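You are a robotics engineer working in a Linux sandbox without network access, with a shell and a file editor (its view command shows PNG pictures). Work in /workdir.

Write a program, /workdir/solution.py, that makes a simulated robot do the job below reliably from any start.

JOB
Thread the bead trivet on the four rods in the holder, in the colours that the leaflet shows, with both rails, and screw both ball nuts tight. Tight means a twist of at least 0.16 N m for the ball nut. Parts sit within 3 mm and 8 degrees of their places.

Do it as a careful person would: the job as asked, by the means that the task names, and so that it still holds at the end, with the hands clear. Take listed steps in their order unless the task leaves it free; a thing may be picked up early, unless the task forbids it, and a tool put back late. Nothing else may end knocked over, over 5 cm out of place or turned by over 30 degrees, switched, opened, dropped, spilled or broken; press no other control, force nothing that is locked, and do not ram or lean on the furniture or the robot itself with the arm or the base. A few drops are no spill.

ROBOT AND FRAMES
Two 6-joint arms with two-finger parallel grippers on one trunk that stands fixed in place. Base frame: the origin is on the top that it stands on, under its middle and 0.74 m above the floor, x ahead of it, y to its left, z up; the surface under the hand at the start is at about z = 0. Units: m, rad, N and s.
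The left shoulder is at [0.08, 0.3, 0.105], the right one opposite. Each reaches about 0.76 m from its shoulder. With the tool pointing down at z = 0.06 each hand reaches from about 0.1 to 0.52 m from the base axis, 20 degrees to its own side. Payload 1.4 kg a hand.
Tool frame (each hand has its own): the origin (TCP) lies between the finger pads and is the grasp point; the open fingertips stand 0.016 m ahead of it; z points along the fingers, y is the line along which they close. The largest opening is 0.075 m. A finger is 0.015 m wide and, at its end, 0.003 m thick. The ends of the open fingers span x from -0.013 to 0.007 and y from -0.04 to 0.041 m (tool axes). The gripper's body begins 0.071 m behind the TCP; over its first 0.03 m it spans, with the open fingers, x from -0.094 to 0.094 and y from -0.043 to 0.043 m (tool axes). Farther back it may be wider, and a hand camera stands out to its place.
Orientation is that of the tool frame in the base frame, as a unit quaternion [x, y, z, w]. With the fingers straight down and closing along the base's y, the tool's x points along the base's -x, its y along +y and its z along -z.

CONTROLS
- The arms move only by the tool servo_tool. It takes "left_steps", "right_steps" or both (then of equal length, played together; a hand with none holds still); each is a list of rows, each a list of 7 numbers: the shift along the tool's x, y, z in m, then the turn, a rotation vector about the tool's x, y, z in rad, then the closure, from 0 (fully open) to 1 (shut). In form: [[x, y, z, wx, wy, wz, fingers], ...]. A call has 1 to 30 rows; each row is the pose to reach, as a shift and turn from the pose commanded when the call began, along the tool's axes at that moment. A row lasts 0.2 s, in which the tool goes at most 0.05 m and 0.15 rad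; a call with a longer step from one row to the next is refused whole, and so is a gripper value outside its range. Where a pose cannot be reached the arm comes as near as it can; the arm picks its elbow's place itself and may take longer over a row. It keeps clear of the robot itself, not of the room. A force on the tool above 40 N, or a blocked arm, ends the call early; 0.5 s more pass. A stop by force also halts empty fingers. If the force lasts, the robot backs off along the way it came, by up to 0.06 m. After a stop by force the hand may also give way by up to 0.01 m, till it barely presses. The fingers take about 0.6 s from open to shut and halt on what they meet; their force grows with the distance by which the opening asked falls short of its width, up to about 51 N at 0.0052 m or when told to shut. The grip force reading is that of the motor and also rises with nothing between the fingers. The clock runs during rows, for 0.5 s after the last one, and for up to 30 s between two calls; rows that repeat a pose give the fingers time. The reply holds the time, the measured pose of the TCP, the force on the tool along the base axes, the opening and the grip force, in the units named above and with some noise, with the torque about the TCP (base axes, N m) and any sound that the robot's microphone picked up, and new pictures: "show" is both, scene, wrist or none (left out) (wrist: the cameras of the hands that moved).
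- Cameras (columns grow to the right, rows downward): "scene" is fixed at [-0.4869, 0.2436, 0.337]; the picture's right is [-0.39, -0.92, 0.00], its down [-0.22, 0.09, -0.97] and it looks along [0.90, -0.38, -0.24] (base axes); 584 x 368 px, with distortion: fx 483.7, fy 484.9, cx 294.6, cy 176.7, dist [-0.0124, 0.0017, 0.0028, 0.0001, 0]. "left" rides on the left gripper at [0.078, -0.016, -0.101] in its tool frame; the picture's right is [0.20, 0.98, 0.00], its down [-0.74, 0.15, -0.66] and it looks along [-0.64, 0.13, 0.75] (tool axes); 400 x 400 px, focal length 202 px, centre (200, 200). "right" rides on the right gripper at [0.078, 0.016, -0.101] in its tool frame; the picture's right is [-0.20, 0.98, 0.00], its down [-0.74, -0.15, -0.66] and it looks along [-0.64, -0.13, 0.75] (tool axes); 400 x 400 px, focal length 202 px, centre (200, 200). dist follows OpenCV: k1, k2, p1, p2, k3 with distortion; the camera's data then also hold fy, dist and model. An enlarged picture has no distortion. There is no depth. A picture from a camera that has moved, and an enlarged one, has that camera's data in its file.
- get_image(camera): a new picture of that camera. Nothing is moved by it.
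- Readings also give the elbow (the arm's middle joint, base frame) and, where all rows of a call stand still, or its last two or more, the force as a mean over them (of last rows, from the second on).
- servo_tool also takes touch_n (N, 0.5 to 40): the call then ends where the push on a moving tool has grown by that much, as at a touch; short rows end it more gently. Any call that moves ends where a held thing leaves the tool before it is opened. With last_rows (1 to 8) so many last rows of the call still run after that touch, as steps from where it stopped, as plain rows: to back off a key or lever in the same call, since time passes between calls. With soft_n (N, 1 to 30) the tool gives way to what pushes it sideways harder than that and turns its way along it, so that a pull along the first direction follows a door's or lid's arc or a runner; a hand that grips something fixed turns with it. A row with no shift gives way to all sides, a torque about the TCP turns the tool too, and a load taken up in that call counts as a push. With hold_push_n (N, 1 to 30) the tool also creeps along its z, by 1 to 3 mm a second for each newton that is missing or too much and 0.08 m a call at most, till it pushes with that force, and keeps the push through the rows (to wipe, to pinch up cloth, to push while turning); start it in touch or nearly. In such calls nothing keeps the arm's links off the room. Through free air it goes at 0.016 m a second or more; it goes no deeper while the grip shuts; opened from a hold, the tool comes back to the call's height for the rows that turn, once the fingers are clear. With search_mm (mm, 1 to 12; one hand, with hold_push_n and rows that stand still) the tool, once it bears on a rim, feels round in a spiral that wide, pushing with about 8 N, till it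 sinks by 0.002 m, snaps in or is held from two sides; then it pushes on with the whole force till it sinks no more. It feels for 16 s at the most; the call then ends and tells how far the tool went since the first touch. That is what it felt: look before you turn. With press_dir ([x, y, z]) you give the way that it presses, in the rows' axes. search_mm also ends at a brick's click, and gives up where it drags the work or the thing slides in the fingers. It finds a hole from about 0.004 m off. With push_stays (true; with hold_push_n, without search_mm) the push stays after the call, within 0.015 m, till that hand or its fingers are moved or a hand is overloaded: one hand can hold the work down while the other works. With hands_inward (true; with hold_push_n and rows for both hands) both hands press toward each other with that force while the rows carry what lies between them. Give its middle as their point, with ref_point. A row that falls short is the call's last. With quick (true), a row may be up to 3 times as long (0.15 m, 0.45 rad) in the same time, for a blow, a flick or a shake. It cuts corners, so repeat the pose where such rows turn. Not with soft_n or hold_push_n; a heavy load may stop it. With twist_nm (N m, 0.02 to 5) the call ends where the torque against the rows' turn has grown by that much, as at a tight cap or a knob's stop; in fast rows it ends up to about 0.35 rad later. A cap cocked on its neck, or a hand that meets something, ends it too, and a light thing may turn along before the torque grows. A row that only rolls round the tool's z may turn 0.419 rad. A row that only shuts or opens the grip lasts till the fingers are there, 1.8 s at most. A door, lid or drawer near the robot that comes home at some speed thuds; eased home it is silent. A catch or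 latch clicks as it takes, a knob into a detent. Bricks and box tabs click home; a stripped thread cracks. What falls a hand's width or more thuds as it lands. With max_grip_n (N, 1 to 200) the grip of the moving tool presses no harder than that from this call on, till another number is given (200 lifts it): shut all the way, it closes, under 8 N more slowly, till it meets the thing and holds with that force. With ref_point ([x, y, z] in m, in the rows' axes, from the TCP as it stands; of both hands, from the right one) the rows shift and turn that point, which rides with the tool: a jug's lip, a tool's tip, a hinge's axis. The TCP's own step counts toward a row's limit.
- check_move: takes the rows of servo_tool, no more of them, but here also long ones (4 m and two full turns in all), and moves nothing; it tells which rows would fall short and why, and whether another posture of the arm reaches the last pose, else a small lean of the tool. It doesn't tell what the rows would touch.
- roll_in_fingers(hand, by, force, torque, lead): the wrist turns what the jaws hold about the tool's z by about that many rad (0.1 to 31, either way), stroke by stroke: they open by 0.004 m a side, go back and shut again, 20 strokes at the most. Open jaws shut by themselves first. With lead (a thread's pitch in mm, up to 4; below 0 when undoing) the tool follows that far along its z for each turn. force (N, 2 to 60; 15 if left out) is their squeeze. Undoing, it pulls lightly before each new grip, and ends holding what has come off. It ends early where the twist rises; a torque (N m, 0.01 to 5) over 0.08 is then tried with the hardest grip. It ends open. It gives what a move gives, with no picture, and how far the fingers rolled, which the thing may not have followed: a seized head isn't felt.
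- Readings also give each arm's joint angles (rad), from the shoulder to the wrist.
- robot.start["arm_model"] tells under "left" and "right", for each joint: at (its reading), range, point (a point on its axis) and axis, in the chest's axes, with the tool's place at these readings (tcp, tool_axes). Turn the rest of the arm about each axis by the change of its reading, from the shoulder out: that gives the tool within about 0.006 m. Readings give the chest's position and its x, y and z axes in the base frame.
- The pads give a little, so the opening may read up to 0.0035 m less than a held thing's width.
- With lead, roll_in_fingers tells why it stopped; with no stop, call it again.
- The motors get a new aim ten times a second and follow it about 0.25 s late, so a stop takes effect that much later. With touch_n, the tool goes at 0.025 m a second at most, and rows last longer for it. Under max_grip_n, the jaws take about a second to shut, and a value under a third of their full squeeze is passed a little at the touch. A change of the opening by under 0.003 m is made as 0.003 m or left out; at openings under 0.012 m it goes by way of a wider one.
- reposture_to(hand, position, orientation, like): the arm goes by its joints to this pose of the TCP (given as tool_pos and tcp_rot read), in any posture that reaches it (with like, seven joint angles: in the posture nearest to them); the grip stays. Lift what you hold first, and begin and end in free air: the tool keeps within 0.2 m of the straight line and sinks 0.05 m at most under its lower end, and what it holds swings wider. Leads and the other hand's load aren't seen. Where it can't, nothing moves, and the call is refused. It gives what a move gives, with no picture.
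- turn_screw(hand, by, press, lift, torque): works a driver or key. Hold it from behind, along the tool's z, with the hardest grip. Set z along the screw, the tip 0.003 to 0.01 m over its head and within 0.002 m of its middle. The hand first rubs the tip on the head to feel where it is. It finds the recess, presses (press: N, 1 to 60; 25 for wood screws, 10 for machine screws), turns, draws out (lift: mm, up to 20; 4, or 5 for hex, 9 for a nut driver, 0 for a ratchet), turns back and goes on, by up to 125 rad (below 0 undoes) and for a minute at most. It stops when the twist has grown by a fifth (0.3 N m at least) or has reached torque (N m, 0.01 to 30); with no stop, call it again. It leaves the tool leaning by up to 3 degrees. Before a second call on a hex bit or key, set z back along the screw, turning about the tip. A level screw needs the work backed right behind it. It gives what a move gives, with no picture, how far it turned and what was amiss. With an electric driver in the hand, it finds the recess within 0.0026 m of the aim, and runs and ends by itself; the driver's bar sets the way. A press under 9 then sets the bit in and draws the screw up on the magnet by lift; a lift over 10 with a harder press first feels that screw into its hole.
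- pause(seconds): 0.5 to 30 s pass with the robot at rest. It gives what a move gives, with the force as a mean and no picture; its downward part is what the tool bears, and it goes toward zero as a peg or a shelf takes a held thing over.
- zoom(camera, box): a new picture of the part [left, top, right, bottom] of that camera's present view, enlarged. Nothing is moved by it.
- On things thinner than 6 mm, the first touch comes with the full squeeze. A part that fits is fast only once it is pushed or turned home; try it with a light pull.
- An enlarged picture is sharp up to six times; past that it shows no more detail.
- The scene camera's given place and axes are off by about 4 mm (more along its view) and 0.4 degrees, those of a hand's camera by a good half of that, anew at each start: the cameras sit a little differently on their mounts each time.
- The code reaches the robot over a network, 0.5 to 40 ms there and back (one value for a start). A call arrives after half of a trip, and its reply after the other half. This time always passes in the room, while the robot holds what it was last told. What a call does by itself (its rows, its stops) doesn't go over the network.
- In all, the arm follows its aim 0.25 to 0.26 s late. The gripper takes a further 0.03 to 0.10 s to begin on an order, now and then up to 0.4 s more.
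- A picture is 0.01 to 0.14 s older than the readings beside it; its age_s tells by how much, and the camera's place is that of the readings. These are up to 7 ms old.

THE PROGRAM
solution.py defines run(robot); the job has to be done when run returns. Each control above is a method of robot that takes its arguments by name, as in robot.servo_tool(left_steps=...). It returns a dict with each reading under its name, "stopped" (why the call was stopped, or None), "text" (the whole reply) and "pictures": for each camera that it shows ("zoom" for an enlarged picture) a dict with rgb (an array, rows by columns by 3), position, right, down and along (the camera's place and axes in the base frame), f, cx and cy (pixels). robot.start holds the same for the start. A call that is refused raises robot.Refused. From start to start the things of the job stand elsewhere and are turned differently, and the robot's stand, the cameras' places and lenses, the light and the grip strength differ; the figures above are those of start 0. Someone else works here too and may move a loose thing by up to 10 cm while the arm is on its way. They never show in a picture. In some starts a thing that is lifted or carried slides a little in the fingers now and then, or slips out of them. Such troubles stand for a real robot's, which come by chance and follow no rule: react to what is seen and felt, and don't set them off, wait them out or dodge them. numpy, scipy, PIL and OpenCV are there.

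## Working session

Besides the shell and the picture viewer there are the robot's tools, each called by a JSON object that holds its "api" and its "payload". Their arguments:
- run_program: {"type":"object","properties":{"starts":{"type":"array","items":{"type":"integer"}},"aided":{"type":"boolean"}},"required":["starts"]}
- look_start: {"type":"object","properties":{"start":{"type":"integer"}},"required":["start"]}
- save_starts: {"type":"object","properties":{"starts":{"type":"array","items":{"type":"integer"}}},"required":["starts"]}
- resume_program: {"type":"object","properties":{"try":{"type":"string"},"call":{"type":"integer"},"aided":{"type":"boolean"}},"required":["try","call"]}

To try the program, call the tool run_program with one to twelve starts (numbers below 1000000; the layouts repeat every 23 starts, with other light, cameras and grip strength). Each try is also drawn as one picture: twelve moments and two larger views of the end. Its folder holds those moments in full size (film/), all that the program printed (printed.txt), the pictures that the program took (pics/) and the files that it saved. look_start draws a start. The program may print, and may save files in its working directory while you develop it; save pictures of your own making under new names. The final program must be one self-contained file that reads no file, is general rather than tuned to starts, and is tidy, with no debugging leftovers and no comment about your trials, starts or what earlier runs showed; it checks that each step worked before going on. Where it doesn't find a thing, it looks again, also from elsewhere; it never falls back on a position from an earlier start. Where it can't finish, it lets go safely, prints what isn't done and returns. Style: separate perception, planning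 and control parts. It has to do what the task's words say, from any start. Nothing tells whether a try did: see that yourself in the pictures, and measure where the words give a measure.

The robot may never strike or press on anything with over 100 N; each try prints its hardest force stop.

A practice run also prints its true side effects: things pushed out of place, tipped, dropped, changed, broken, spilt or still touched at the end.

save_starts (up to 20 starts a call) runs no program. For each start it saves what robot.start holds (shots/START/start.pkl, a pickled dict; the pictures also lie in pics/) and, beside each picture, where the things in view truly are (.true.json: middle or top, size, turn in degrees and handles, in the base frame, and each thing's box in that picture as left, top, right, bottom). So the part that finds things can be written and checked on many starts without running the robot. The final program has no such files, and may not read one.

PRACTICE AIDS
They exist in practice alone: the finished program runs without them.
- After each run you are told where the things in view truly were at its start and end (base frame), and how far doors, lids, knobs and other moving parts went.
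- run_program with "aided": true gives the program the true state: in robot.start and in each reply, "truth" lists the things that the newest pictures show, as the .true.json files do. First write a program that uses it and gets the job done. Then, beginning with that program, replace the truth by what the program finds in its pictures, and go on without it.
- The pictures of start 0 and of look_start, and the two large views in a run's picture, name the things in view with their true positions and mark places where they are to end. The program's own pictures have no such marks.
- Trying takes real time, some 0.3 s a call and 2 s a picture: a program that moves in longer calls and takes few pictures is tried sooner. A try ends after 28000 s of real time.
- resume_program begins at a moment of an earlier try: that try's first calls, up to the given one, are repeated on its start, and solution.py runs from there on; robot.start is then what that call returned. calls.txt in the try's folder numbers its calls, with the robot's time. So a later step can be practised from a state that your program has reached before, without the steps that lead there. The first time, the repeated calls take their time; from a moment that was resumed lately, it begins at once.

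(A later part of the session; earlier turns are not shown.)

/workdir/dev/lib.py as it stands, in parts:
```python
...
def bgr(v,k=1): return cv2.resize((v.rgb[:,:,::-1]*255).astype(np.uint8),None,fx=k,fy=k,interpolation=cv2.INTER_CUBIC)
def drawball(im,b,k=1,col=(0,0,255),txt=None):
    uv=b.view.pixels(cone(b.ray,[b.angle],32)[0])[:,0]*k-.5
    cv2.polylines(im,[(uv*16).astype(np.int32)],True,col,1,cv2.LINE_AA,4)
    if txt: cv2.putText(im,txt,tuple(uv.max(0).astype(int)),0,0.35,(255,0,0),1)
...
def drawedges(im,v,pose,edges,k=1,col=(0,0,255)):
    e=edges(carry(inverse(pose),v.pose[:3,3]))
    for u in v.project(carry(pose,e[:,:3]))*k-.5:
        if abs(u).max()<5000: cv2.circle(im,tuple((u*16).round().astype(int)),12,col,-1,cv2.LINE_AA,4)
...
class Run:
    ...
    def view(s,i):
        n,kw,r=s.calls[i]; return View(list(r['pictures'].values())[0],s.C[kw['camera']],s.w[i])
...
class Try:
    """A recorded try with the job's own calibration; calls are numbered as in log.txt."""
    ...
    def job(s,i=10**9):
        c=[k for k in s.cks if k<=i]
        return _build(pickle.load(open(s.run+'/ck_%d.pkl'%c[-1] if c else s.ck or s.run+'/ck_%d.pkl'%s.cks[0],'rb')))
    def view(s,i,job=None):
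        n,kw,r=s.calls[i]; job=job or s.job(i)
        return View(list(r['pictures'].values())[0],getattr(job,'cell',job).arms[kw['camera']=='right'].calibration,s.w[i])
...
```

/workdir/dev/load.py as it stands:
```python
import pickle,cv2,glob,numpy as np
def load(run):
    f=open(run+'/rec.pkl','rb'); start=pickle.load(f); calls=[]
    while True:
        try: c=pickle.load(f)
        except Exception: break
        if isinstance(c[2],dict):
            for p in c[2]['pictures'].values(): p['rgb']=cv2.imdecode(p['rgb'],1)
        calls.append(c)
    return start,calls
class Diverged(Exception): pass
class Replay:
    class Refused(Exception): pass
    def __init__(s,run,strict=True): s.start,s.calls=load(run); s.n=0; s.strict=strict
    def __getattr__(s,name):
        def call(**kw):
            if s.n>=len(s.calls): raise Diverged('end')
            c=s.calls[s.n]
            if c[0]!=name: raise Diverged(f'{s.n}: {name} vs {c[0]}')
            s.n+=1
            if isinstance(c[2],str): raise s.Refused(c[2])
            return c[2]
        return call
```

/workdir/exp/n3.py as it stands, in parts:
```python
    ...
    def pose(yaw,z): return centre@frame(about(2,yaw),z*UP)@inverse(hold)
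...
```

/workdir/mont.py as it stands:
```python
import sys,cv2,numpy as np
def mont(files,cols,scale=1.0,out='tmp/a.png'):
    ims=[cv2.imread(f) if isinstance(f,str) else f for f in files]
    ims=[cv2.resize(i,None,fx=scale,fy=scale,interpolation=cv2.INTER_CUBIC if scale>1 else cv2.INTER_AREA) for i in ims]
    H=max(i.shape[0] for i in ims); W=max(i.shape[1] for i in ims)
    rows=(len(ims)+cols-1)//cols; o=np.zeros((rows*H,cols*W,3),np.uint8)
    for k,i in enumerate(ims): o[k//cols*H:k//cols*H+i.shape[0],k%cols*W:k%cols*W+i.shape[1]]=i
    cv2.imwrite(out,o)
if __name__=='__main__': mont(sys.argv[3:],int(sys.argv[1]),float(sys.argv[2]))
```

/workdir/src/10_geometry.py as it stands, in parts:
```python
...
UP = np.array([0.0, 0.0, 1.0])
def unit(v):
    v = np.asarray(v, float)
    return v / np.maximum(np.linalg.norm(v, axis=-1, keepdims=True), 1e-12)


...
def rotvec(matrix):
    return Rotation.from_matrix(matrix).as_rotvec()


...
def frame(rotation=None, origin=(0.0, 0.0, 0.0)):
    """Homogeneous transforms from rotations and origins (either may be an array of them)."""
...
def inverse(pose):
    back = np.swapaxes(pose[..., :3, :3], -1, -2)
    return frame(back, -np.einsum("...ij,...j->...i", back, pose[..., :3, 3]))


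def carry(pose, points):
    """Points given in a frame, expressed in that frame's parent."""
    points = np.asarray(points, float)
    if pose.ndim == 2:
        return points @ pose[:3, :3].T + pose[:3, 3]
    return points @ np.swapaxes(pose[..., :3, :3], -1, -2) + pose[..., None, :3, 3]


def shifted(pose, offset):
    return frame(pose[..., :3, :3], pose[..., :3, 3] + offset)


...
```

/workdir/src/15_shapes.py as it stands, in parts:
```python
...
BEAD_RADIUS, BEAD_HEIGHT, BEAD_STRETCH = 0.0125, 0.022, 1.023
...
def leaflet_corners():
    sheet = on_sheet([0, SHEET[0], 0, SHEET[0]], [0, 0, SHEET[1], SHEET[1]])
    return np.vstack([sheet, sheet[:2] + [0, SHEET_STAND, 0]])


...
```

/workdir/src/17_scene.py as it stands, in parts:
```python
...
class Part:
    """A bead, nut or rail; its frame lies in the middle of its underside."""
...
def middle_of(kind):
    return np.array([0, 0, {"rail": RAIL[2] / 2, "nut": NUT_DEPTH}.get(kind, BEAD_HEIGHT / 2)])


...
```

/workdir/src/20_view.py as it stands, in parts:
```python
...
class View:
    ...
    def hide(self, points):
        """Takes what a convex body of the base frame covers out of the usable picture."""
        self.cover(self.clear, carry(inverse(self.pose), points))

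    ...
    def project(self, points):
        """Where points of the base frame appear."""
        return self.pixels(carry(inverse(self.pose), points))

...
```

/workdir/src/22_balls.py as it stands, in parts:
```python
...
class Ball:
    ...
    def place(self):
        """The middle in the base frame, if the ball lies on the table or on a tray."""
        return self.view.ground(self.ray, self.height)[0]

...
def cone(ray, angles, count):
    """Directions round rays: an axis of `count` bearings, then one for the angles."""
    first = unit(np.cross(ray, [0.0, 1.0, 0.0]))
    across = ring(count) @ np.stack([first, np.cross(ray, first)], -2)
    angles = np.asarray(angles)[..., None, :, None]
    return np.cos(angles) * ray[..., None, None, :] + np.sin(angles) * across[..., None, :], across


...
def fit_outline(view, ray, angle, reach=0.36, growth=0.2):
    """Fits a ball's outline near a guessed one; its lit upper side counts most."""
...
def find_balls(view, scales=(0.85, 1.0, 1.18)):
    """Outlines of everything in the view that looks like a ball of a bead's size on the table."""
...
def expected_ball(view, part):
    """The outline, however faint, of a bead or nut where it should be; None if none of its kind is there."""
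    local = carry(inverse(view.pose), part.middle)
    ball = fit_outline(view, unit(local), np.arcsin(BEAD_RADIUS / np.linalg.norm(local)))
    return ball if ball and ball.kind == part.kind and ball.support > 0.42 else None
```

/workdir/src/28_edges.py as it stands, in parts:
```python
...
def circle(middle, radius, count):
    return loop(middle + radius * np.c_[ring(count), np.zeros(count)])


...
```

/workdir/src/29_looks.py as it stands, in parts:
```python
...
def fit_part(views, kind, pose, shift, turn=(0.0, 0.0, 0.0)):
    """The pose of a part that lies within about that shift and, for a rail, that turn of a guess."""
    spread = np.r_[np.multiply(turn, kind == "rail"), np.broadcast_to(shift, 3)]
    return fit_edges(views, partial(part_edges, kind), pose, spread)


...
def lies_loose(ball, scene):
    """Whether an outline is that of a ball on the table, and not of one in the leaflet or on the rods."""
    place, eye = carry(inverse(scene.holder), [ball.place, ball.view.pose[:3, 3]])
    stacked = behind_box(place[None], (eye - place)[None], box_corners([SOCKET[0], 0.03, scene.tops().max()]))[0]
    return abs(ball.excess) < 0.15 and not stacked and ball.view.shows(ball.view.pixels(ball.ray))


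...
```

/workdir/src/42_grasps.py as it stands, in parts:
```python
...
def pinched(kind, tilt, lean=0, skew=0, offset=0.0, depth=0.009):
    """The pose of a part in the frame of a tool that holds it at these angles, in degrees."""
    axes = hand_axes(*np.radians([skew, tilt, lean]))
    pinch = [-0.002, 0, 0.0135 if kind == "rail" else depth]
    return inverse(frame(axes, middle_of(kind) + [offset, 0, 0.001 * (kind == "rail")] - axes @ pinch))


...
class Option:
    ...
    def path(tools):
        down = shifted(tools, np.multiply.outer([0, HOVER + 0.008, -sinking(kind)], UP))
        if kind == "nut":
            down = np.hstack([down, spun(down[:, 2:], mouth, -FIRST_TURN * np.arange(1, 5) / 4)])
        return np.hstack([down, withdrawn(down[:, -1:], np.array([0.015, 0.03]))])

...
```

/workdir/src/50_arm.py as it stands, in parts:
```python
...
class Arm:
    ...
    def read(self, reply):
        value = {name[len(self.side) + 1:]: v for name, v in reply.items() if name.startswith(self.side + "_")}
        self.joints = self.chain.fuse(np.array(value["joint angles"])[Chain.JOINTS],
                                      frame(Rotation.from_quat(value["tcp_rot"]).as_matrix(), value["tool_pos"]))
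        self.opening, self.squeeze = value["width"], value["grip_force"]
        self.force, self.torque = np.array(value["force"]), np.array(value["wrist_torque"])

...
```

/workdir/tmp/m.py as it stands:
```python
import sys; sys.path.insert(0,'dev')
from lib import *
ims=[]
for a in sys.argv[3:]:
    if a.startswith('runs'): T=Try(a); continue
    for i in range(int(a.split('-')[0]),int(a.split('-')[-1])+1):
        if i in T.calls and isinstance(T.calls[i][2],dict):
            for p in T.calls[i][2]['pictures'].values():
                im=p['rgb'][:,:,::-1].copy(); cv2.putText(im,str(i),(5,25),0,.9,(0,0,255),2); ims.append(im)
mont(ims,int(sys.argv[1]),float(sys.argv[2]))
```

```bash
cd /workdir; tail -42 runs/025_start33/log.txt | cut -c1-230; for s in 28 24 39; do echo == $s; grep -E "screw|nut gap|True|heard" runs/025_start$s/log.txt | cut -c1-200; done
```

```text
695   held [-1.3 -0.1  0.4] 0.0235
700   part sup 0.92 n 38 moved [-0.2 -0.2  0.1  0.   0.   0. ]
700   axis 1.9 [ 1.3  1.3 57.3]
701   holder sup 0.86 n 371 doubt 0.15 moved [-0.6  0.7  0.  -1.9  2.7  1.7]
704   aimed [ 0.1 -0.3 -0.   1.3 -0.4 -2.4]
705   part sup 0.92 n 39 moved [ 0.3  0.2 -0.2  0.   0.   0. ]
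705   axis 2.8 [ 1.   2.6 57.2]
706   holder sup 0.85 n 384 doubt 0.14 moved [ 0.3  0.1 -0.  -0.4  0.2 -1.3]
706   miss [ 0.1 -0.3 -0.   0.5  0.3 -3.8]
708   part sup 0.92 n 38 moved [-0.2 -0.1  0.2  0.   0.   0. ]
709   holder sup 0.86 n 358 doubt 0.14 moved [ 0.3  0.3 -0.4 -3.5  3.   0.1]
709   sunk [ -0.4  -0.9 -14.6] [-0.4 -0.9  0.1]
712   holder sup 0.83 n 360 doubt 0.17 moved [-0.8 -0.4  0.7  4.5 -4.5  0.7]
712   share 1.0
712 checkpoint
712 !! no way was found to take a rail part
750 stock [('rail', 702, -289), ('nut', 166, -153), ('nut', 464, -76)]
750 == rail [0, 1, 2, 3] right [ 702. -289.    0.] False 14.5
752   rail fits [(np.float64(0.88), 125), (np.float64(0.66), 130), (np.float64(0.66), 114)]
753   part sup 0.98 n 127 moved [ -0.5  -0.1   0.3  -4.6   6.8 -14.4]
757   part sup 0.96 n 114 moved [-0.5 -3.2  0.5  0.  -2.  -3.2]
757   at [ 0.4 -3.8 -0.  -0.4 -3.6 -4.2] elbow 0.66
761   part sup 0.99 n 106 moved [-0.1  2.4  0.3 -2.3 -1.  -0.1]
761   at [-0.8  2.8 -0.  -1.2  3.  -1.9] elbow 0.68
765   part sup 0.97 n 107 moved [ 0.2 -0.3 -0.1  0.4 -0.4 -0.3]
765   at [-0.1  0.3 -0.   1.9  1.6  0. ] elbow 0.68
767   down [ 0.3  1.1 -5.5  1.8  8.4  1.7] [-3.  -1.4  3.7]
771   part sup 0.50 n 62 moved [  4.8   0.9  -0.3   9.7 188.2 -62.1]
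771   held [-4.1 -1.9  4.3] 0.0173
771 !! no way was found to set the rail part down
773 !! no way was found to set the rail part down
774 !! no way was found to set the rail part down
775 !! no way was found to set the rail part down
776 !! no way was found to set the rail part down
777 !! no way was found to set the rail part down
778 !! no way was found to set the rail part down
779 !! no way was found to set the rail part down
780 !! no way was found to set the rail part down
781 !! no way was found to set the rail part down
782 !! no way was found to set the rail part down
783 !! no way was found to set the rail part down
784 !! no way was found to set the rail part down
== 28
42 == pink [0] right [212. -28.   4.] True 0.6
85 == purple [1] right [252.   8.   4.] True 0.9
125 == purple [2] right [210.  56.   4.] True 1.2
155 heard : thud
157 == pink [3] right [88. 98.  4.] True 0.7
184 heard : thud
186 == cream [0] right [131. 135.   4.] True 0.4
221 == pink [1] right [ 538. -297.    4.] True 1.2
250 == pink [2] right [ 619. -369.    4.] True 3.0
290 == pink [2] right [ 619. -367.    4.] True 4.5
330 == cream [3] right [179.  89.   4.] True 0.5
370 == rail [0, 1, 2, 3] left [266. 177.   0.] True 5.0
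417 == teal [0] right [ 501. -337.    4.] True 0.5
456 == cream [1] right [169.  13.   4.] True 0.9
487 == cream [2] right [ 545. -371.    4.] True 1.4
516 == teal [3] right [ 579. -325.    4.] True 0.5
553 == purple [0] right [130.  55.   4.] True 0.4
581 == teal [1] right [ 583. -404.    4.] True 1.0
628 == teal [2] right [ 662. -396.    4.] True 4.0
681 == purple [3] right [ 628. -438.    4.] True 1.2
749 == rail [0, 1, 2, 3] left [ 240. -150.    0.] True 5.7
815 == nut [0] right [313.  81.   0.] True 1.9
868 == screw right [315. 185.]
948   stroke 65 True w 24.8 g 24 [ 0.3 -1.6  1.3] [-0.8 -0.2  0.9]
954   stroke 34 True w 24.4 g 41 [ 1.9 -2.5  2.6] [0.  0.4 0.3]
960   stroke 2 True w 24.6 g 43 [ 2.5 -1.5  2.7] [ 1.2 -0.1 -0.1]
966   nut gap -1.9 strokes 16 stops 2
966 == nut [3] right [370.  -4.   0.] True 1.6
1013 == screw right [325. 195.]
1093   stroke 46 True w 24.9 g 26 [ 2.5 -1.7  2.1] [-0.6  0.3  0.3]
1099   stroke 27 True w 24.8 g 42 [2.3 0.3 1. ] [ 1.2  0.4 -0.1]
1105   stroke 2 True w 24.5 g 43 [1.  1.5 1.1] [-0.2 -0.1  0. ]
1111   nut gap -1.0 strokes 16 stops 2
== 24
42 == pink [0] right [188. -25.   4.] True 0.6
74 == purple [1] right [226.  17.   4.] True 1.0
104 heard : thud
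106 == purple [2] right [188.  59.   4.] True 1.4
135 == pink [3] right [ 423. -264.    4.] True 0.7
172 heard : thud
174 == cream [0] right [148.  99.   4.] True 0.5
206 == pink [1] right [ 525. -290.    4.] True 1.5
246 == pink [2] left [65. 99.  4.] True 1.8
279 == cream [3] right [112. 130.   4.] True 0.7
314 == rail [0, 1, 2, 3] left [284. 139.   0.] True 2.7
360 == teal [0] right [ 411. -316.    4.] True 0.5
393 == cream [1] right [146.  16.   4.] True 1.1
428 == cream [2] right [ 462. -328.    4.] True 1.5
467 == teal [3] right [ 475. -275.    4.] True 0.6
505 == purple [0] right [ 560. -352.    4.] True 0.8
548 == teal [1] right [ 515. -337.    4.] True 1.0
582 == teal [2] right [ 577. -298.    4.] True 1.4
613 == purple [3] right [108.  55.   4.] True 1.0
672 == rail [0, 1, 2, 3] left [ 150. -150.    0.] True 5.2
721 == nut [0] right [430. -53.  -0.] True 3.7
783 == screw right [320. 185.]
859   stroke 95 True w 24.6 g 26 [-1.6 -1.3  0.1] [-0.1 -0.3  0.3]
866   stroke 120 True w 24.6 g 43 [-3.3 -0.5 -0.3] [-0.1  0.1 -0.5]
872   stroke 60 True w 24.6 g 42 [-0.7  4.5 -1.1] [ 0.4  0.  -0.3]
878   nut gap -1.7 strokes 15 stops 2
878 == nut [3] right [410. -16.   0.] True 4.1
881 == nut [3] right [384.  -5.  -0.] True 4.0
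916 == screw right [335. 200.]
983   stroke 15 True w 24.6 g 26 [ 2.7  0.4 -1.6] [1.2 0.4 0.6]
1010   stroke 2 True w 24.6 g 54 [ 2.3  0.2 -1. ] [ 0.1 -0.6 -0.9]
1016   stroke 2 True w 24.2 g 54 [ 2.2 -1.1  2.7] [ 0.7 -1.1 -0.3]
1022   nut gap -1.9 strokes 13 stops 2
== 39
42 == pink [0] right [ 436. -299.    4.] True 0.7
83 heard : thud
85 == purple [1] right [ 264. -153.    4.] True 1.3
114 heard : thud
116 == purple [2] left [ 229. -105.    4.] True 1.5
166 heard : thud
168 == pink [3] right [115. -62.   4.] True 0.9
199 heard : thud
201 == cream [0] right [196. -61.   4.] True 0.6
233 == pink [1] right [ 222. -185.    4.] True 1.6
262 == pink [2] right [ 533. -348.    4.] True 2.2
280 == pink [2] left [330.  60.   0.] True 1.5
317 == cream [3] right [156. -18.   4.] True 0.9
348 == rail [0, 1, 2, 3] left [268. 152.   0.] True 2.8
414 == teal [0] right [ 410. -346.    4.] True 0.7
454 == cream [1] right [ 460. -372.    4.] True 1.4
502 == cream [2] left [ 190. -142.    4.] True 1.5
542 == teal [3] right [ 483. -322.    4.] True 0.8
587 == purple [0] right [ 149. -111.    4.] True 0.8
616 == teal [1] right [ 510. -398.    4.] True 1.2
646 == teal [2] right [ 581. -373.    4.] True 2.6
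675 == purple [3] right [ 557. -420.    4.] True 0.7
734 == rail [0, 1, 2, 3] left [210.  90.   0.] True 5.4
789 == nut [0] right [ 568. -139.    0.] True 3.1
828 == screw right [315. 190.]
908   stroke 48 True w 24.6 g 29 [ 2.2 -2.7  0.4] [ 1.3 -0.2  0.3]
915   stroke 124 True w 24.6 g 41 [-0.5 -1.7 -0.8] [0.2 1.2 0.5]
922   stroke 109 True w 24.3 g 40 [-1.3 -0.7 -0. ] [-0.2  0.7 -0.4]
928   nut gap -1.1 strokes 16 stops 2
928 == nut [3] right [ 396. -199.    0.] True 3.2
968 == nut [3] left [ 389. -193.   -0.] True 6.0
969 == nut [3] right [ 389. -193.   -0.] True 5.8
1019 == screw right [325. 200.]
1103   stroke 14 True w 24.6 g 23 [ 2.2 -1.1  1.1] [ 0.5 -0.2  1. ]
1109   stroke 33 True w 24.3 g 39 [ 3.  -4.2  2.1] [-0.2 -0.8  0.2]
1115   stroke 9 True w 24.3 g 39 [ 1.1 -0.8  1. ] [-0.4 -1.2  0.5]
1121   nut gap -1.0 strokes 17 stops 2
```

View /workdir/runs/025_start28/film.png

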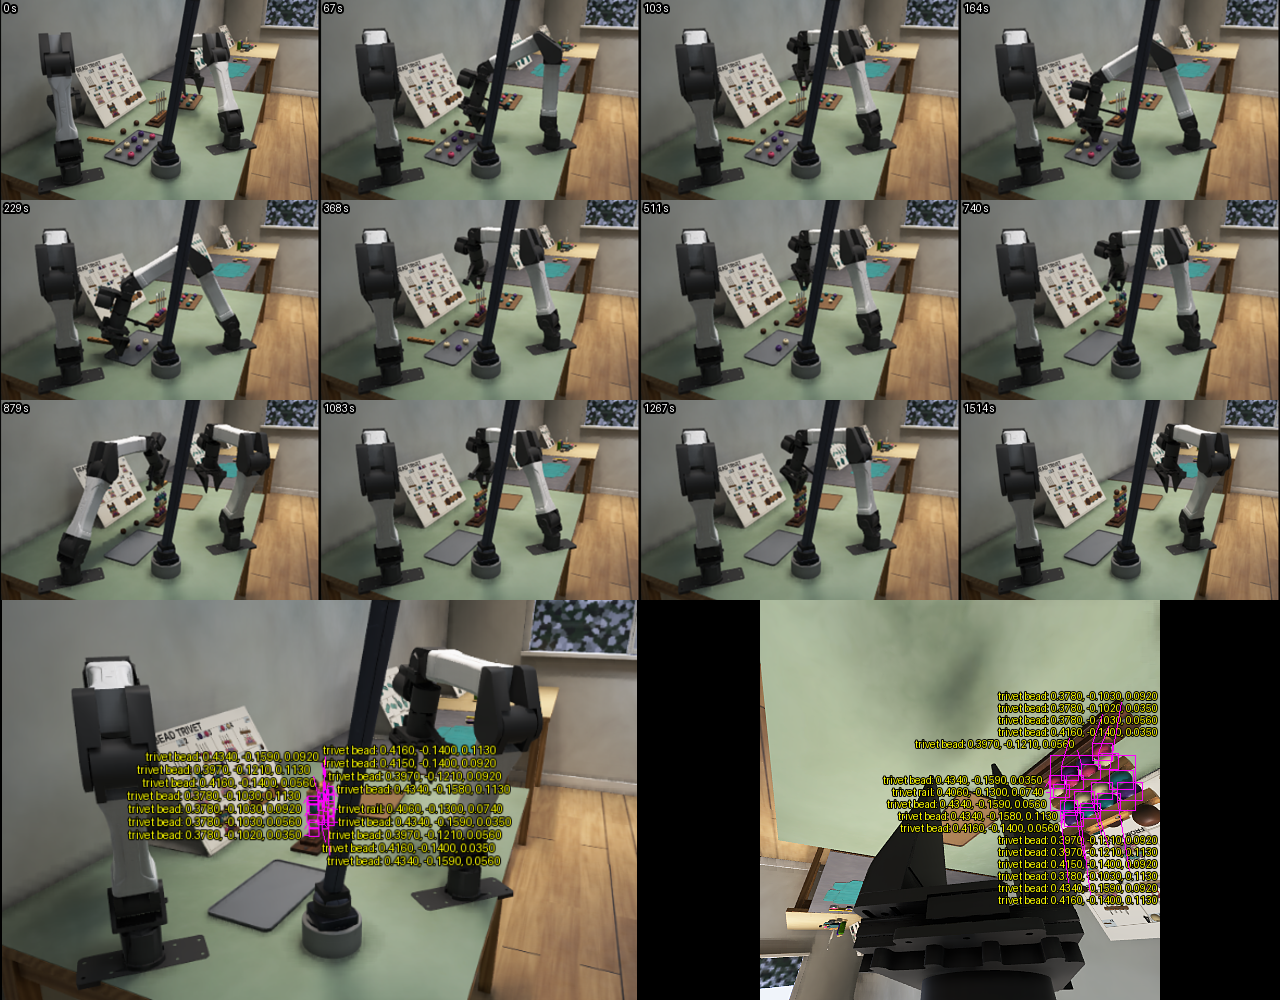

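```bash
cd /workdir && cat > tmp/d12.py <<'E'
import sys; sys.path.insert(0,'/workdir/dev')
from lib import *
import re
np.set_printoptions(precision=2,suppress=True)
for run in sys.argv[1:]:
    T=Try(run); L=open(run+'/log.txt').read().split('\n')
    print(run); last=None
    for i,(n,kw,r) in T.calls.items():
        if n=='servo_tool' and 'twist_nm' in kw:
            side='left' if 'left_steps' in kw else 'right'
            p=T.calls[i-1][2]; rows=np.array(kw[side+'_steps'])
            R0,R1=(Rotation.from_quat(x[side+'_tcp_rot']).as_matrix() for x in (p,r))
            turn=np.degrees(rotvec(R1@R0.T)[2])
            if kw['twist_nm']>.12 or r['stopped'] or abs(r[side+'_wrist_torque'][2])>.1:
                print(' ',i,kw['twist_nm'],len(rows),'turn %.0f'%turn,'tz before %.2f after %.2f'%(p[side+'_wrist_torque'][2],r[side+'_wrist_torque'][2]),'g %.0f'%r[side+'_grip_force'],(r['stopped'] or '')[:150])
E
python3 tmp/d12.py runs/025_start28 runs/025_start24 runs/025_start39
```

```text
runs/025_start28
  947 0.11 22 turn -64 tz before -0.01 after -0.04 g 24 stopped in row 11 (right hand): the torque grew by the amount asked; the commanded pose is now the measured one
  953 0.25 30 turn -34 tz before -0.01 after -0.02 g 41 stopped in row 17 (right hand): the torque grew by the amount asked; the commanded pose is now the measured one
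  959 0.25 30 turn -2 tz before 0.03 after -0.08 g 44 stopped in row 4 (right hand): the torque grew by the amount asked; the commanded pose is now the measured one
  1092 0.11 22 turn -45 tz before 0.00 after -0.16 g 25 stopped in row 8 (right hand): the torque grew by the amount asked; the commanded pose is now the measured one
  1098 0.25 30 turn -27 tz before -0.02 after -0.06 g 42 stopped in row 14 (right hand): the torque grew by the amount asked; the commanded pose is now the measured one
  1104 0.25 30 turn -2 tz before -0.01 after -0.10 g 43 stopped in row 4 (right hand): the torque grew by the amount asked; the commanded pose is now the measured one
runs/025_start24
  858 0.11 22 turn -95 tz before 0.01 after -0.09 g 27 stopped in row 15 (right hand): the torque grew by the amount asked; the commanded pose is now the measured one
  864 0.25 30 turn -66 tz before 0.02 after 0.08 g 43 
  865 0.25 30 turn -53 tz before 0.08 after -0.03 g 42 stopped in row 26 (right hand): the torque grew by the amount asked; the commanded pose is now the measured one
  871 0.25 30 turn -61 tz before -0.01 after -0.01 g 42 stopped in row 30 (right hand): the torque grew by the amount asked; the commanded pose is now the measured one
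  982 0.11 22 turn -16 tz before 0.00 after -0.10 g 26 stopped in row 4 (right hand): the torque grew by the amount asked; the commanded pose is now the measured one
  988 0.25 30 turn -66 tz before -0.01 after 0.04 g 42 
  989 0.25 30 turn -67 tz before 0.04 after 0.07 g 42 
  990 0.25 3 turn -3 tz before 0.07 after 0.06 g 42 
  995 0.25 30 turn -66 tz before 0.03 after 0.05 g 43 
  996 0.25 30 turn -67 tz before 0.05 after 0.06 g 43 
  997 0.25 3 turn -3 tz before 0.06 after 0.02 g 42 
  1002 0.23 30 turn -67 tz before -0.01 after 0.13 g 54 
  1003 0.23 30 turn -66 tz before 0.13 after 0.33 g 53 
  1004 0.23 2 turn -1 tz before 0.33 after 0.29 g 54 
  1009 0.23 30 turn -2 tz before -0.03 after -0.06 g 54 stopped in row 4 (right hand): the torque grew by the amount asked; the commanded pose is now the measured one
  1015 0.2 30 turn -2 tz before -0.01 after -0.14 g 54 stopped in row 4 (right hand): the torque grew by the amount asked; the commanded pose is now the measured one
runs/025_start39
  907 0.11 21 turn -49 tz before -0.03 after -0.07 g 29 stopped in row 10 (right hand): the torque grew by the amount asked; the commanded pose is now the measured one
  913 0.25 30 turn -66 tz before 0.02 after 0.14 g 40 
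  914 0.25 28 turn -57 tz before 0.14 after 0.13 g 41 stopped in row 28 (right hand): the torque grew by the amount asked; the commanded pose is now the measured one
  920 0.25 30 turn -66 tz before 0.01 after 0.14 g 40 
  921 0.25 28 turn -42 tz before 0.14 after 0.05 g 41 stopped in row 21 (right hand): the torque grew by the amount asked; the commanded pose is now the measured one
  1102 0.11 21 turn -15 tz before 0.02 after -0.15 g 23 stopped in row 3 (right hand): the torque grew by the amount asked; the commanded pose is now the measured one
  1108 0.25 30 turn -34 tz before -0.03 after -0.06 g 39 stopped in row 18 (right hand): the torque grew by the amount asked; the commanded pose is now the measured one
  1114 0.25 30 turn -9 tz before 0.00 after -0.05 g 40 stopped in row 6 (right hand): the torque grew by the amount asked; the commanded pose is now the measured one
```

```bash
cd /workdir && python3 tmp/m.py 4 0.8 runs/025_start33 751-772; ls -la tmp/a.png
```

```text
-rw-r--r-- 1 agent agent 816877 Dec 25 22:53 tmp/a.png
```

View /workdir/tmp/a.png

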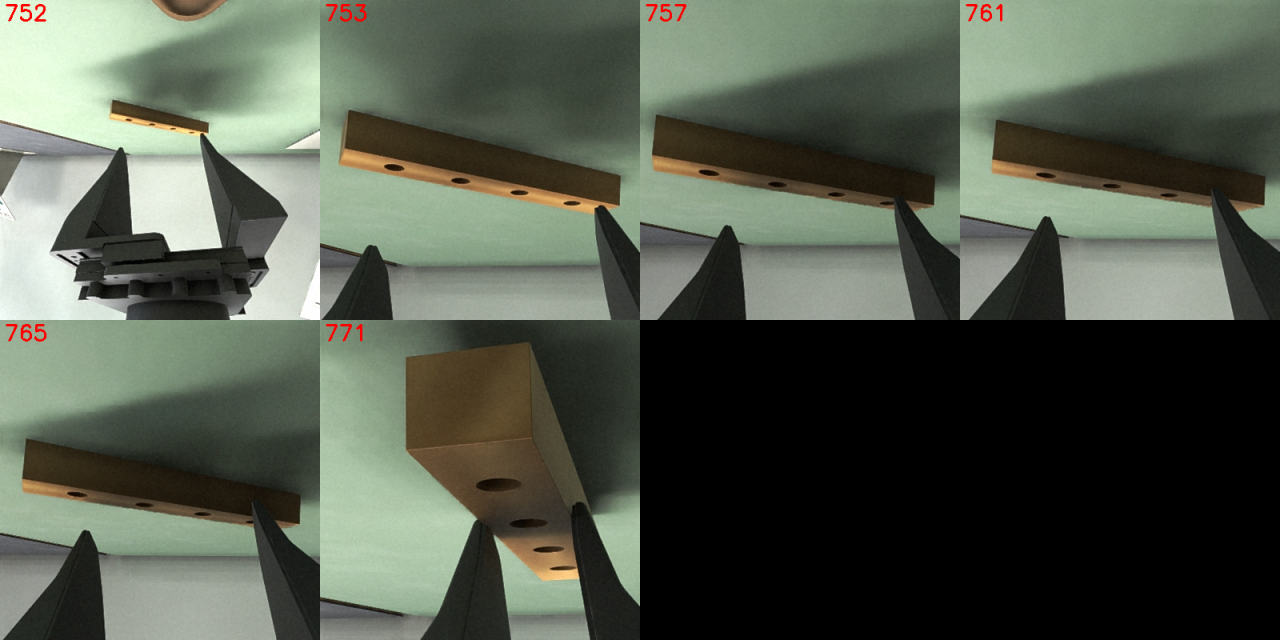

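```bash
cd /workdir && cat > tmp/d8.py <<'E'
import sys; sys.path.insert(0,'/workdir/dev')
from lib import *
np.set_printoptions(precision=3,suppress=True)
ims=[]
for run,i,p in (('025_start28',252,(619,-369)),('025_start24',880,(410,-16)),('025_start39',930,(396,-199))):
    T=Try('runs/'+run); job=T.job(i); sc=job.cell.scene; v=T.view(i,job); v.hide(carry(sc.leaflet,leaflet_corners()))
    im=bgr(v); im[v.clear==0]//=2; cv2.circle(im,tuple(v.project(np.r_[np.array(p)/1e3,.015]).astype(int)),3,(0,255,255),-1)
    print(run,i,v.joints)
    for b in find_balls(v):
        drawball(im,b,txt='%s %.2f'%(b.kind,b.excess))
        if np.linalg.norm(b.place[:2]-np.array(p)/1e3)<.05: print('   ',b.kind,b.place,b.excess,b.support,lies_loose(b,sc))
    cv2.putText(im,run[4:]+' %d'%i,(5,20),0,.6,(0,0,255),2); ims.append(im)
mont(ims,3,1.1)
E
python3 tmp/d8.py; grep -A3 -E "^(250|252|290) " runs/025_start28/log.txt | cut -c1-250 | head -30; grep  -E "^(87[89]|88[0-9]) " runs/025_start24/log.txt | cut -c1-250; grep -E "^(92[89]|93[0-9]|96[0-9]|97[0-5]) " runs/025_start39/log.txt | cut -c1-250; grep -h stock runs/025_start{24,39}/log.txt
```

```text
025_start28 252 [-0.217  0.844  0.895  0.925  1.22  -0.675]
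    teal [ 0.583 -0.4    0.015] 0.03429514620221363 0.9737989742724036 True
    teal [ 0.661 -0.395  0.015] -0.010291638073685272 0.8845834209170761 True
025_start24 880 [0.732 0.664 1.152 1.171 1.827 1.02 ]
    nut [ 0.384 -0.005  0.011] -0.033997118376465796 0.9725944700110415 True
025_start39 930 [ 0.141  0.183  1.916  0.931  1.208 -0.987]
250   holder sup 0.87 n 321 doubt 0.16 moved [-1.3  0.3  0.9  1.9 -4.6  1.2]
250   share 1.0
250 checkpoint
250 == pink [2] right [ 619. -369.    4.] True 3.0
252 !! the pink part is not where it was
290 stock [('rail', 641, -212), ('rail', 266, 177), ('nut', 310, 72), ('nut', 372, -6), ('pink', 619, -367), ('purple', 137, 53), ('purple', 624, -443), ('teal', 501, -337), ('teal', 578, -332), ('teal', 583, -412), ('teal', 660, -406), ('cream', 179
290 == pink [2] right [ 619. -367.    4.] True 4.5
293   part sup 0.97 n 72 moved [-6.   5.4  3.3  0.   0.   0. ]
293   stands 1
300   part sup 0.93 n 72 moved [-0.5 -0.5  0.5  0.   0.   0. ]
878   part sup 0.89 n 72 moved [-2.2  0.9  1.3  0.   0.   0. ]
878   nut gap -1.7 strokes 15 stops 2
878 checkpoint
878 == nut [3] right [410. -16.   0.] True 4.1
880 !! the nut part is not where it was
881 == nut [3] right [384.  -5.  -0.] True 4.0
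885   part sup 0.81 n 72 moved [ 0.3 -0.2 -0.6  0.   0.   0. ]
889   part sup 0.82 n 72 moved [ 2.5 -0.7  0.7  0.   0.   0. ]
889   at [ 3.2 -1.3 -0.  -3.7  0.2 -0.8] elbow 1.23
928   part sup 0.65 n 72 moved [-3.7  0.3  1.   0.   0.   0. ]
928   nut gap -1.1 strokes 16 stops 2
928 checkpoint
928 == nut [3] right [ 396. -199.    0.] True 3.2
930 !! the nut part is not where it was
968 stock [('nut', 389, -193)]
968 == nut [3] left [ 389. -193.   -0.] True 6.0
969 !! no clear way was found for the left arm
969 == nut [3] right [ 389. -193.   -0.] True 5.8
972   part sup 0.72 n 72 moved [-1.6 -3.1  0.9  0.   0.   0. ]
42 stock [('rail', 285, -211), ('rail', 284, 139), ('nut', 389, -5), ('nut', 430, -53), ('pink', 188, -25), ('pink', 423, -264), ('pink', 74, 95), ('pink', 525, -290), ('purple', 227, 14), ('purple', 189, 53), ('purple', 112, 55), ('purple', 563, -354), ('teal', 409, -317), ('teal', 473, -278), ('teal', 512, -342), ('teal', 575, -302), ('cream', 151, 93), ('cream', 113, 132), ('cream', 150, 15), ('cream', 460, -329)]
42 stock [('rail', 268, 152), ('rail', 688, -258), ('nut', 390, -193), ('nut', 564, -141), ('pink', 222, -189), ('pink', 436, -299), ('pink', 533, -348), ('pink', 115, -62), ('purple', 227, -109), ('purple', 264, -153), ('purple', 150, -103), ('purple', 557, -421), ('teal', 411, -347), ('teal', 485, -324), ('teal', 510, -398), ('teal', 581, -372), ('cream', 192, -67), ('cream', 186, -145), ('cream', 156, -26), ('cream', 460, -370)]
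968 stock [('nut', 389, -193)]
```

View /workdir/tmp/a.png

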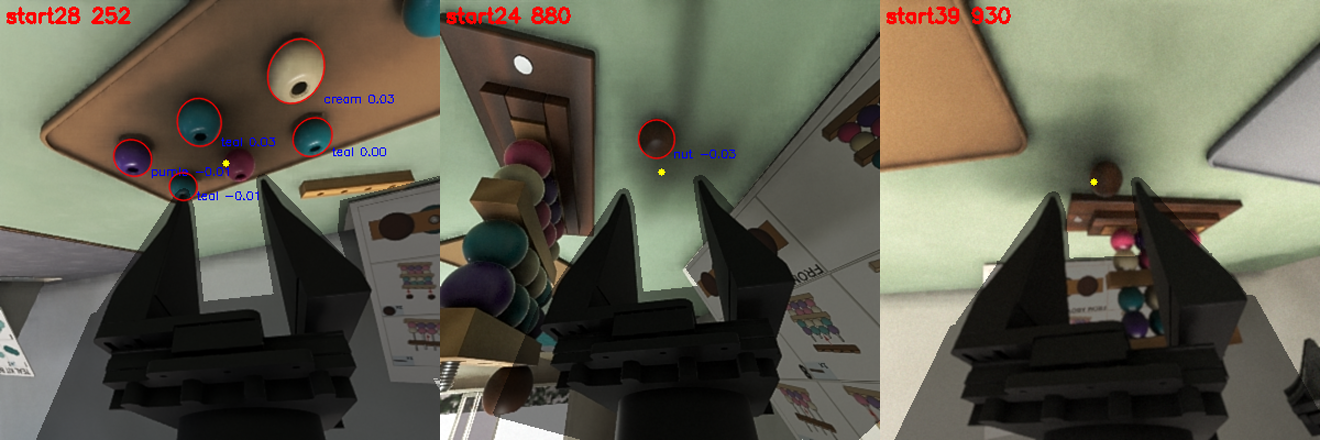

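```bash
cd /workdir && python3 - <<'E'
def sub(f,a,b):
    s=open(f).read(); assert s.count(a)==1,(f,a,s.count(a)); open(f,'w').write(s.replace(a,b))
sub('src/22_balls.py','''    """The outline, however faint, of a bead or nut where it should be; None if none of its kind is there."""
    local = carry(inverse(view.pose), part.middle)
    ball = fit_outline(view, unit(local), np.arcsin(BEAD_RADIUS / np.linalg.norm(local)))
    return ball if ball and ball.kind == part.kind and ball.support > 0.42 else None
''','''    """The outline, however faint, of a bead or nut near where it should be; None if none of its kind is there."""
    local = carry(inverse(view.pose), part.middle)
    ray, angle = unit(local), np.arcsin(BEAD_RADIUS / np.linalg.norm(local))
    balls = [fit_outline(view, guess, angle) for guess in [ray, *cone(ray, [0.65 * angle], 6)[0][:, 0]]]
    balls = [ball for ball in balls if ball and ball.kind == part.kind and abs(ball.excess) < 0.15]
    return max((ball for ball in balls if ball.support > 0.42), key=lambda ball: ball.support, default=None)
''')
E
cat > tmp/d11.py <<'E'
import sys; sys.path.insert(0,'/workdir/dev')
from lib import *
np.set_printoptions(precision=1,suppress=True)
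for run,i,p,k in (('025_start28',252,(619,-369),'pink'),('025_start24',880,(410,-16),'nut'),('025_start39',930,(396,-199),'nut'),('023_start15',481,(182,142),'cream'),('024_start3',503,(212,57),'purple'),('024_start3',644,(215,54),'purple'),('024_start16',114,(226,-109),'purple'),('024_start16',155,(260,-152),'purple'),('024_start5',251,(616,-365),'pink'),('024_start1',925,(336,20),'nut'),('024_start10',183,(171,14),'cream'),('024_start13',452,(150,-9),'cream'),('024_start1',863,(411,-16),'nut')):
    T=Try('runs/'+run); job=T.job(i); sc=job.cell.scene; v=T.view(i,job); v.hide(carry(sc.leaflet,leaflet_corners()))
    P=Part(k,frame(None,np.r_[np.array(p)/1e3,.004*(k!='nut')])); t=time.time()
    b=expected_ball(v,P)
    print(run,i,k,b and ('sup %.2f exc %.2f'%(b.support,b.excess),(b.place-P.middle)*1e3),'%.2fs'%(time.time()-t))
E
python3 tmp/d11.py
cat > tmp/d13.py <<'E'
import sys; sys.path.insert(0,'/workdir/dev')
from lib import *
np.set_printoptions(precision=1,suppress=True)
T=Try('runs/025_start33'); job=T.job(771); v=T.view(771,job); arm=job.cell.arms[1]
tool=v.pose@inverse(arm.calibration.mount); ims=[]
for dz in (0,-.0055):
  for tilt in (34,40,46,52):
    g=shifted(tool@pinched('rail',tilt),dz*UP)
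    f=fit_part([v],'rail',g,.003,np.array([.03,.045,.03])); f2=fit_part([v],'rail',g,.006,np.array([.09,.18,.09]))
    for x in (f,f2):
        h=inverse(tool)@x.pose; print(dz,tilt,'%.2f'%x.support,carry(h,middle_of('rail'))*1e3,np.degrees(rotvec(inverse(pinched('rail',40))[:3,:3]@h[:3,:3])))
    im=bgr(v); drawedges(im,v,max(f,f2,key=lambda x:x.support).pose,partial(part_edges,'rail')); ims.append(im)
mont(ims,4,.8)
E
python3 tmp/d13.py
```

```text
025_start28 252 pink ('sup 0.64 exc -0.02', array([ 0.3, 10.6,  0. ])) 0.07s
025_start24 880 nut None 0.07s
025_start39 930 nut ('sup 0.72 exc -0.07', array([-4.5, 10.4, -0. ])) 0.10s
023_start15 481 cream ('sup 0.95 exc 0.02', array([2.3, 1.9, 0. ])) 0.09s
024_start3 503 purple ('sup 0.78 exc -0.04', array([1.1, 2.4, 0. ])) 0.07s
024_start3 644 purple ('sup 0.60 exc -0.02', array([-1.9,  5.1,  0. ])) 0.07s
024_start16 114 purple ('sup 0.61 exc -0.01', array([-1.9, -6.5,  0. ])) 0.07s
024_start16 155 purple ('sup 0.59 exc -0.08', array([-1.8, -8.1,  0. ])) 0.07s
024_start5 251 pink None 0.10s
024_start1 925 nut ('sup 0.54 exc 0.02', array([ -3. , -11.6,   0. ])) 0.07s
024_start10 183 cream None 0.07s
024_start13 452 cream None 0.07s
024_start1 863 nut None 0.07s
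0 34 0.22 [-1.4  1.6 19.2] [ 3.8 -4.5  0.4]
0 34 0.92 [ 0.4  0.8 26.1] [5.7 0.2 1.6]
0 40 0.28 [ 1.3  2.3 15.7] [1.6 4.8 0.7]
0 40 0.50 [-5.5 -1.9 18.5] [ 5.3  9.9 -1.9]
0 46 0.52 [-5.3  2.8 17.5] [ 3.6 10.  -0.6]
0 46 0.55 [ 1.7  0.8 24.8] [5.6 0.  1.8]
0 52 0.47 [-4.5 -1.5 17.1] [ 3.3 10.1 -1.5]
0 52 0.50 [-5.5 -1.9 18.6] [ 5.4  9.9 -1.9]
-0.0055 34 0.23 [-2.8  2.5 21. ] [-1.2 -5.2  2.5]
-0.0055 34 0.37 [-0.4  1.4 25.9] [ 0.6 -0.1  1.8]
-0.0055 40 0.92 [ 0.1  0.8 26.4] [5.6 0.2 1.6]
-0.0055 40 0.92 [ 0.1  0.8 26.5] [5.7 0.2 1.6]
-0.0055 46 0.92 [ 0.4  0.8 26. ] [5.7 0.2 1.6]
-0.0055 46 0.92 [ 0.1  0.8 26.4] [5.7 0.2 1.6]
-0.0055 52 0.57 [ 3.9  1.7 16.1] [ 4.3 12.4 -1.2]
-0.0055 52 0.58 [ 3.6  1.6 16.5] [ 4.9 12.3 -1.3]
```

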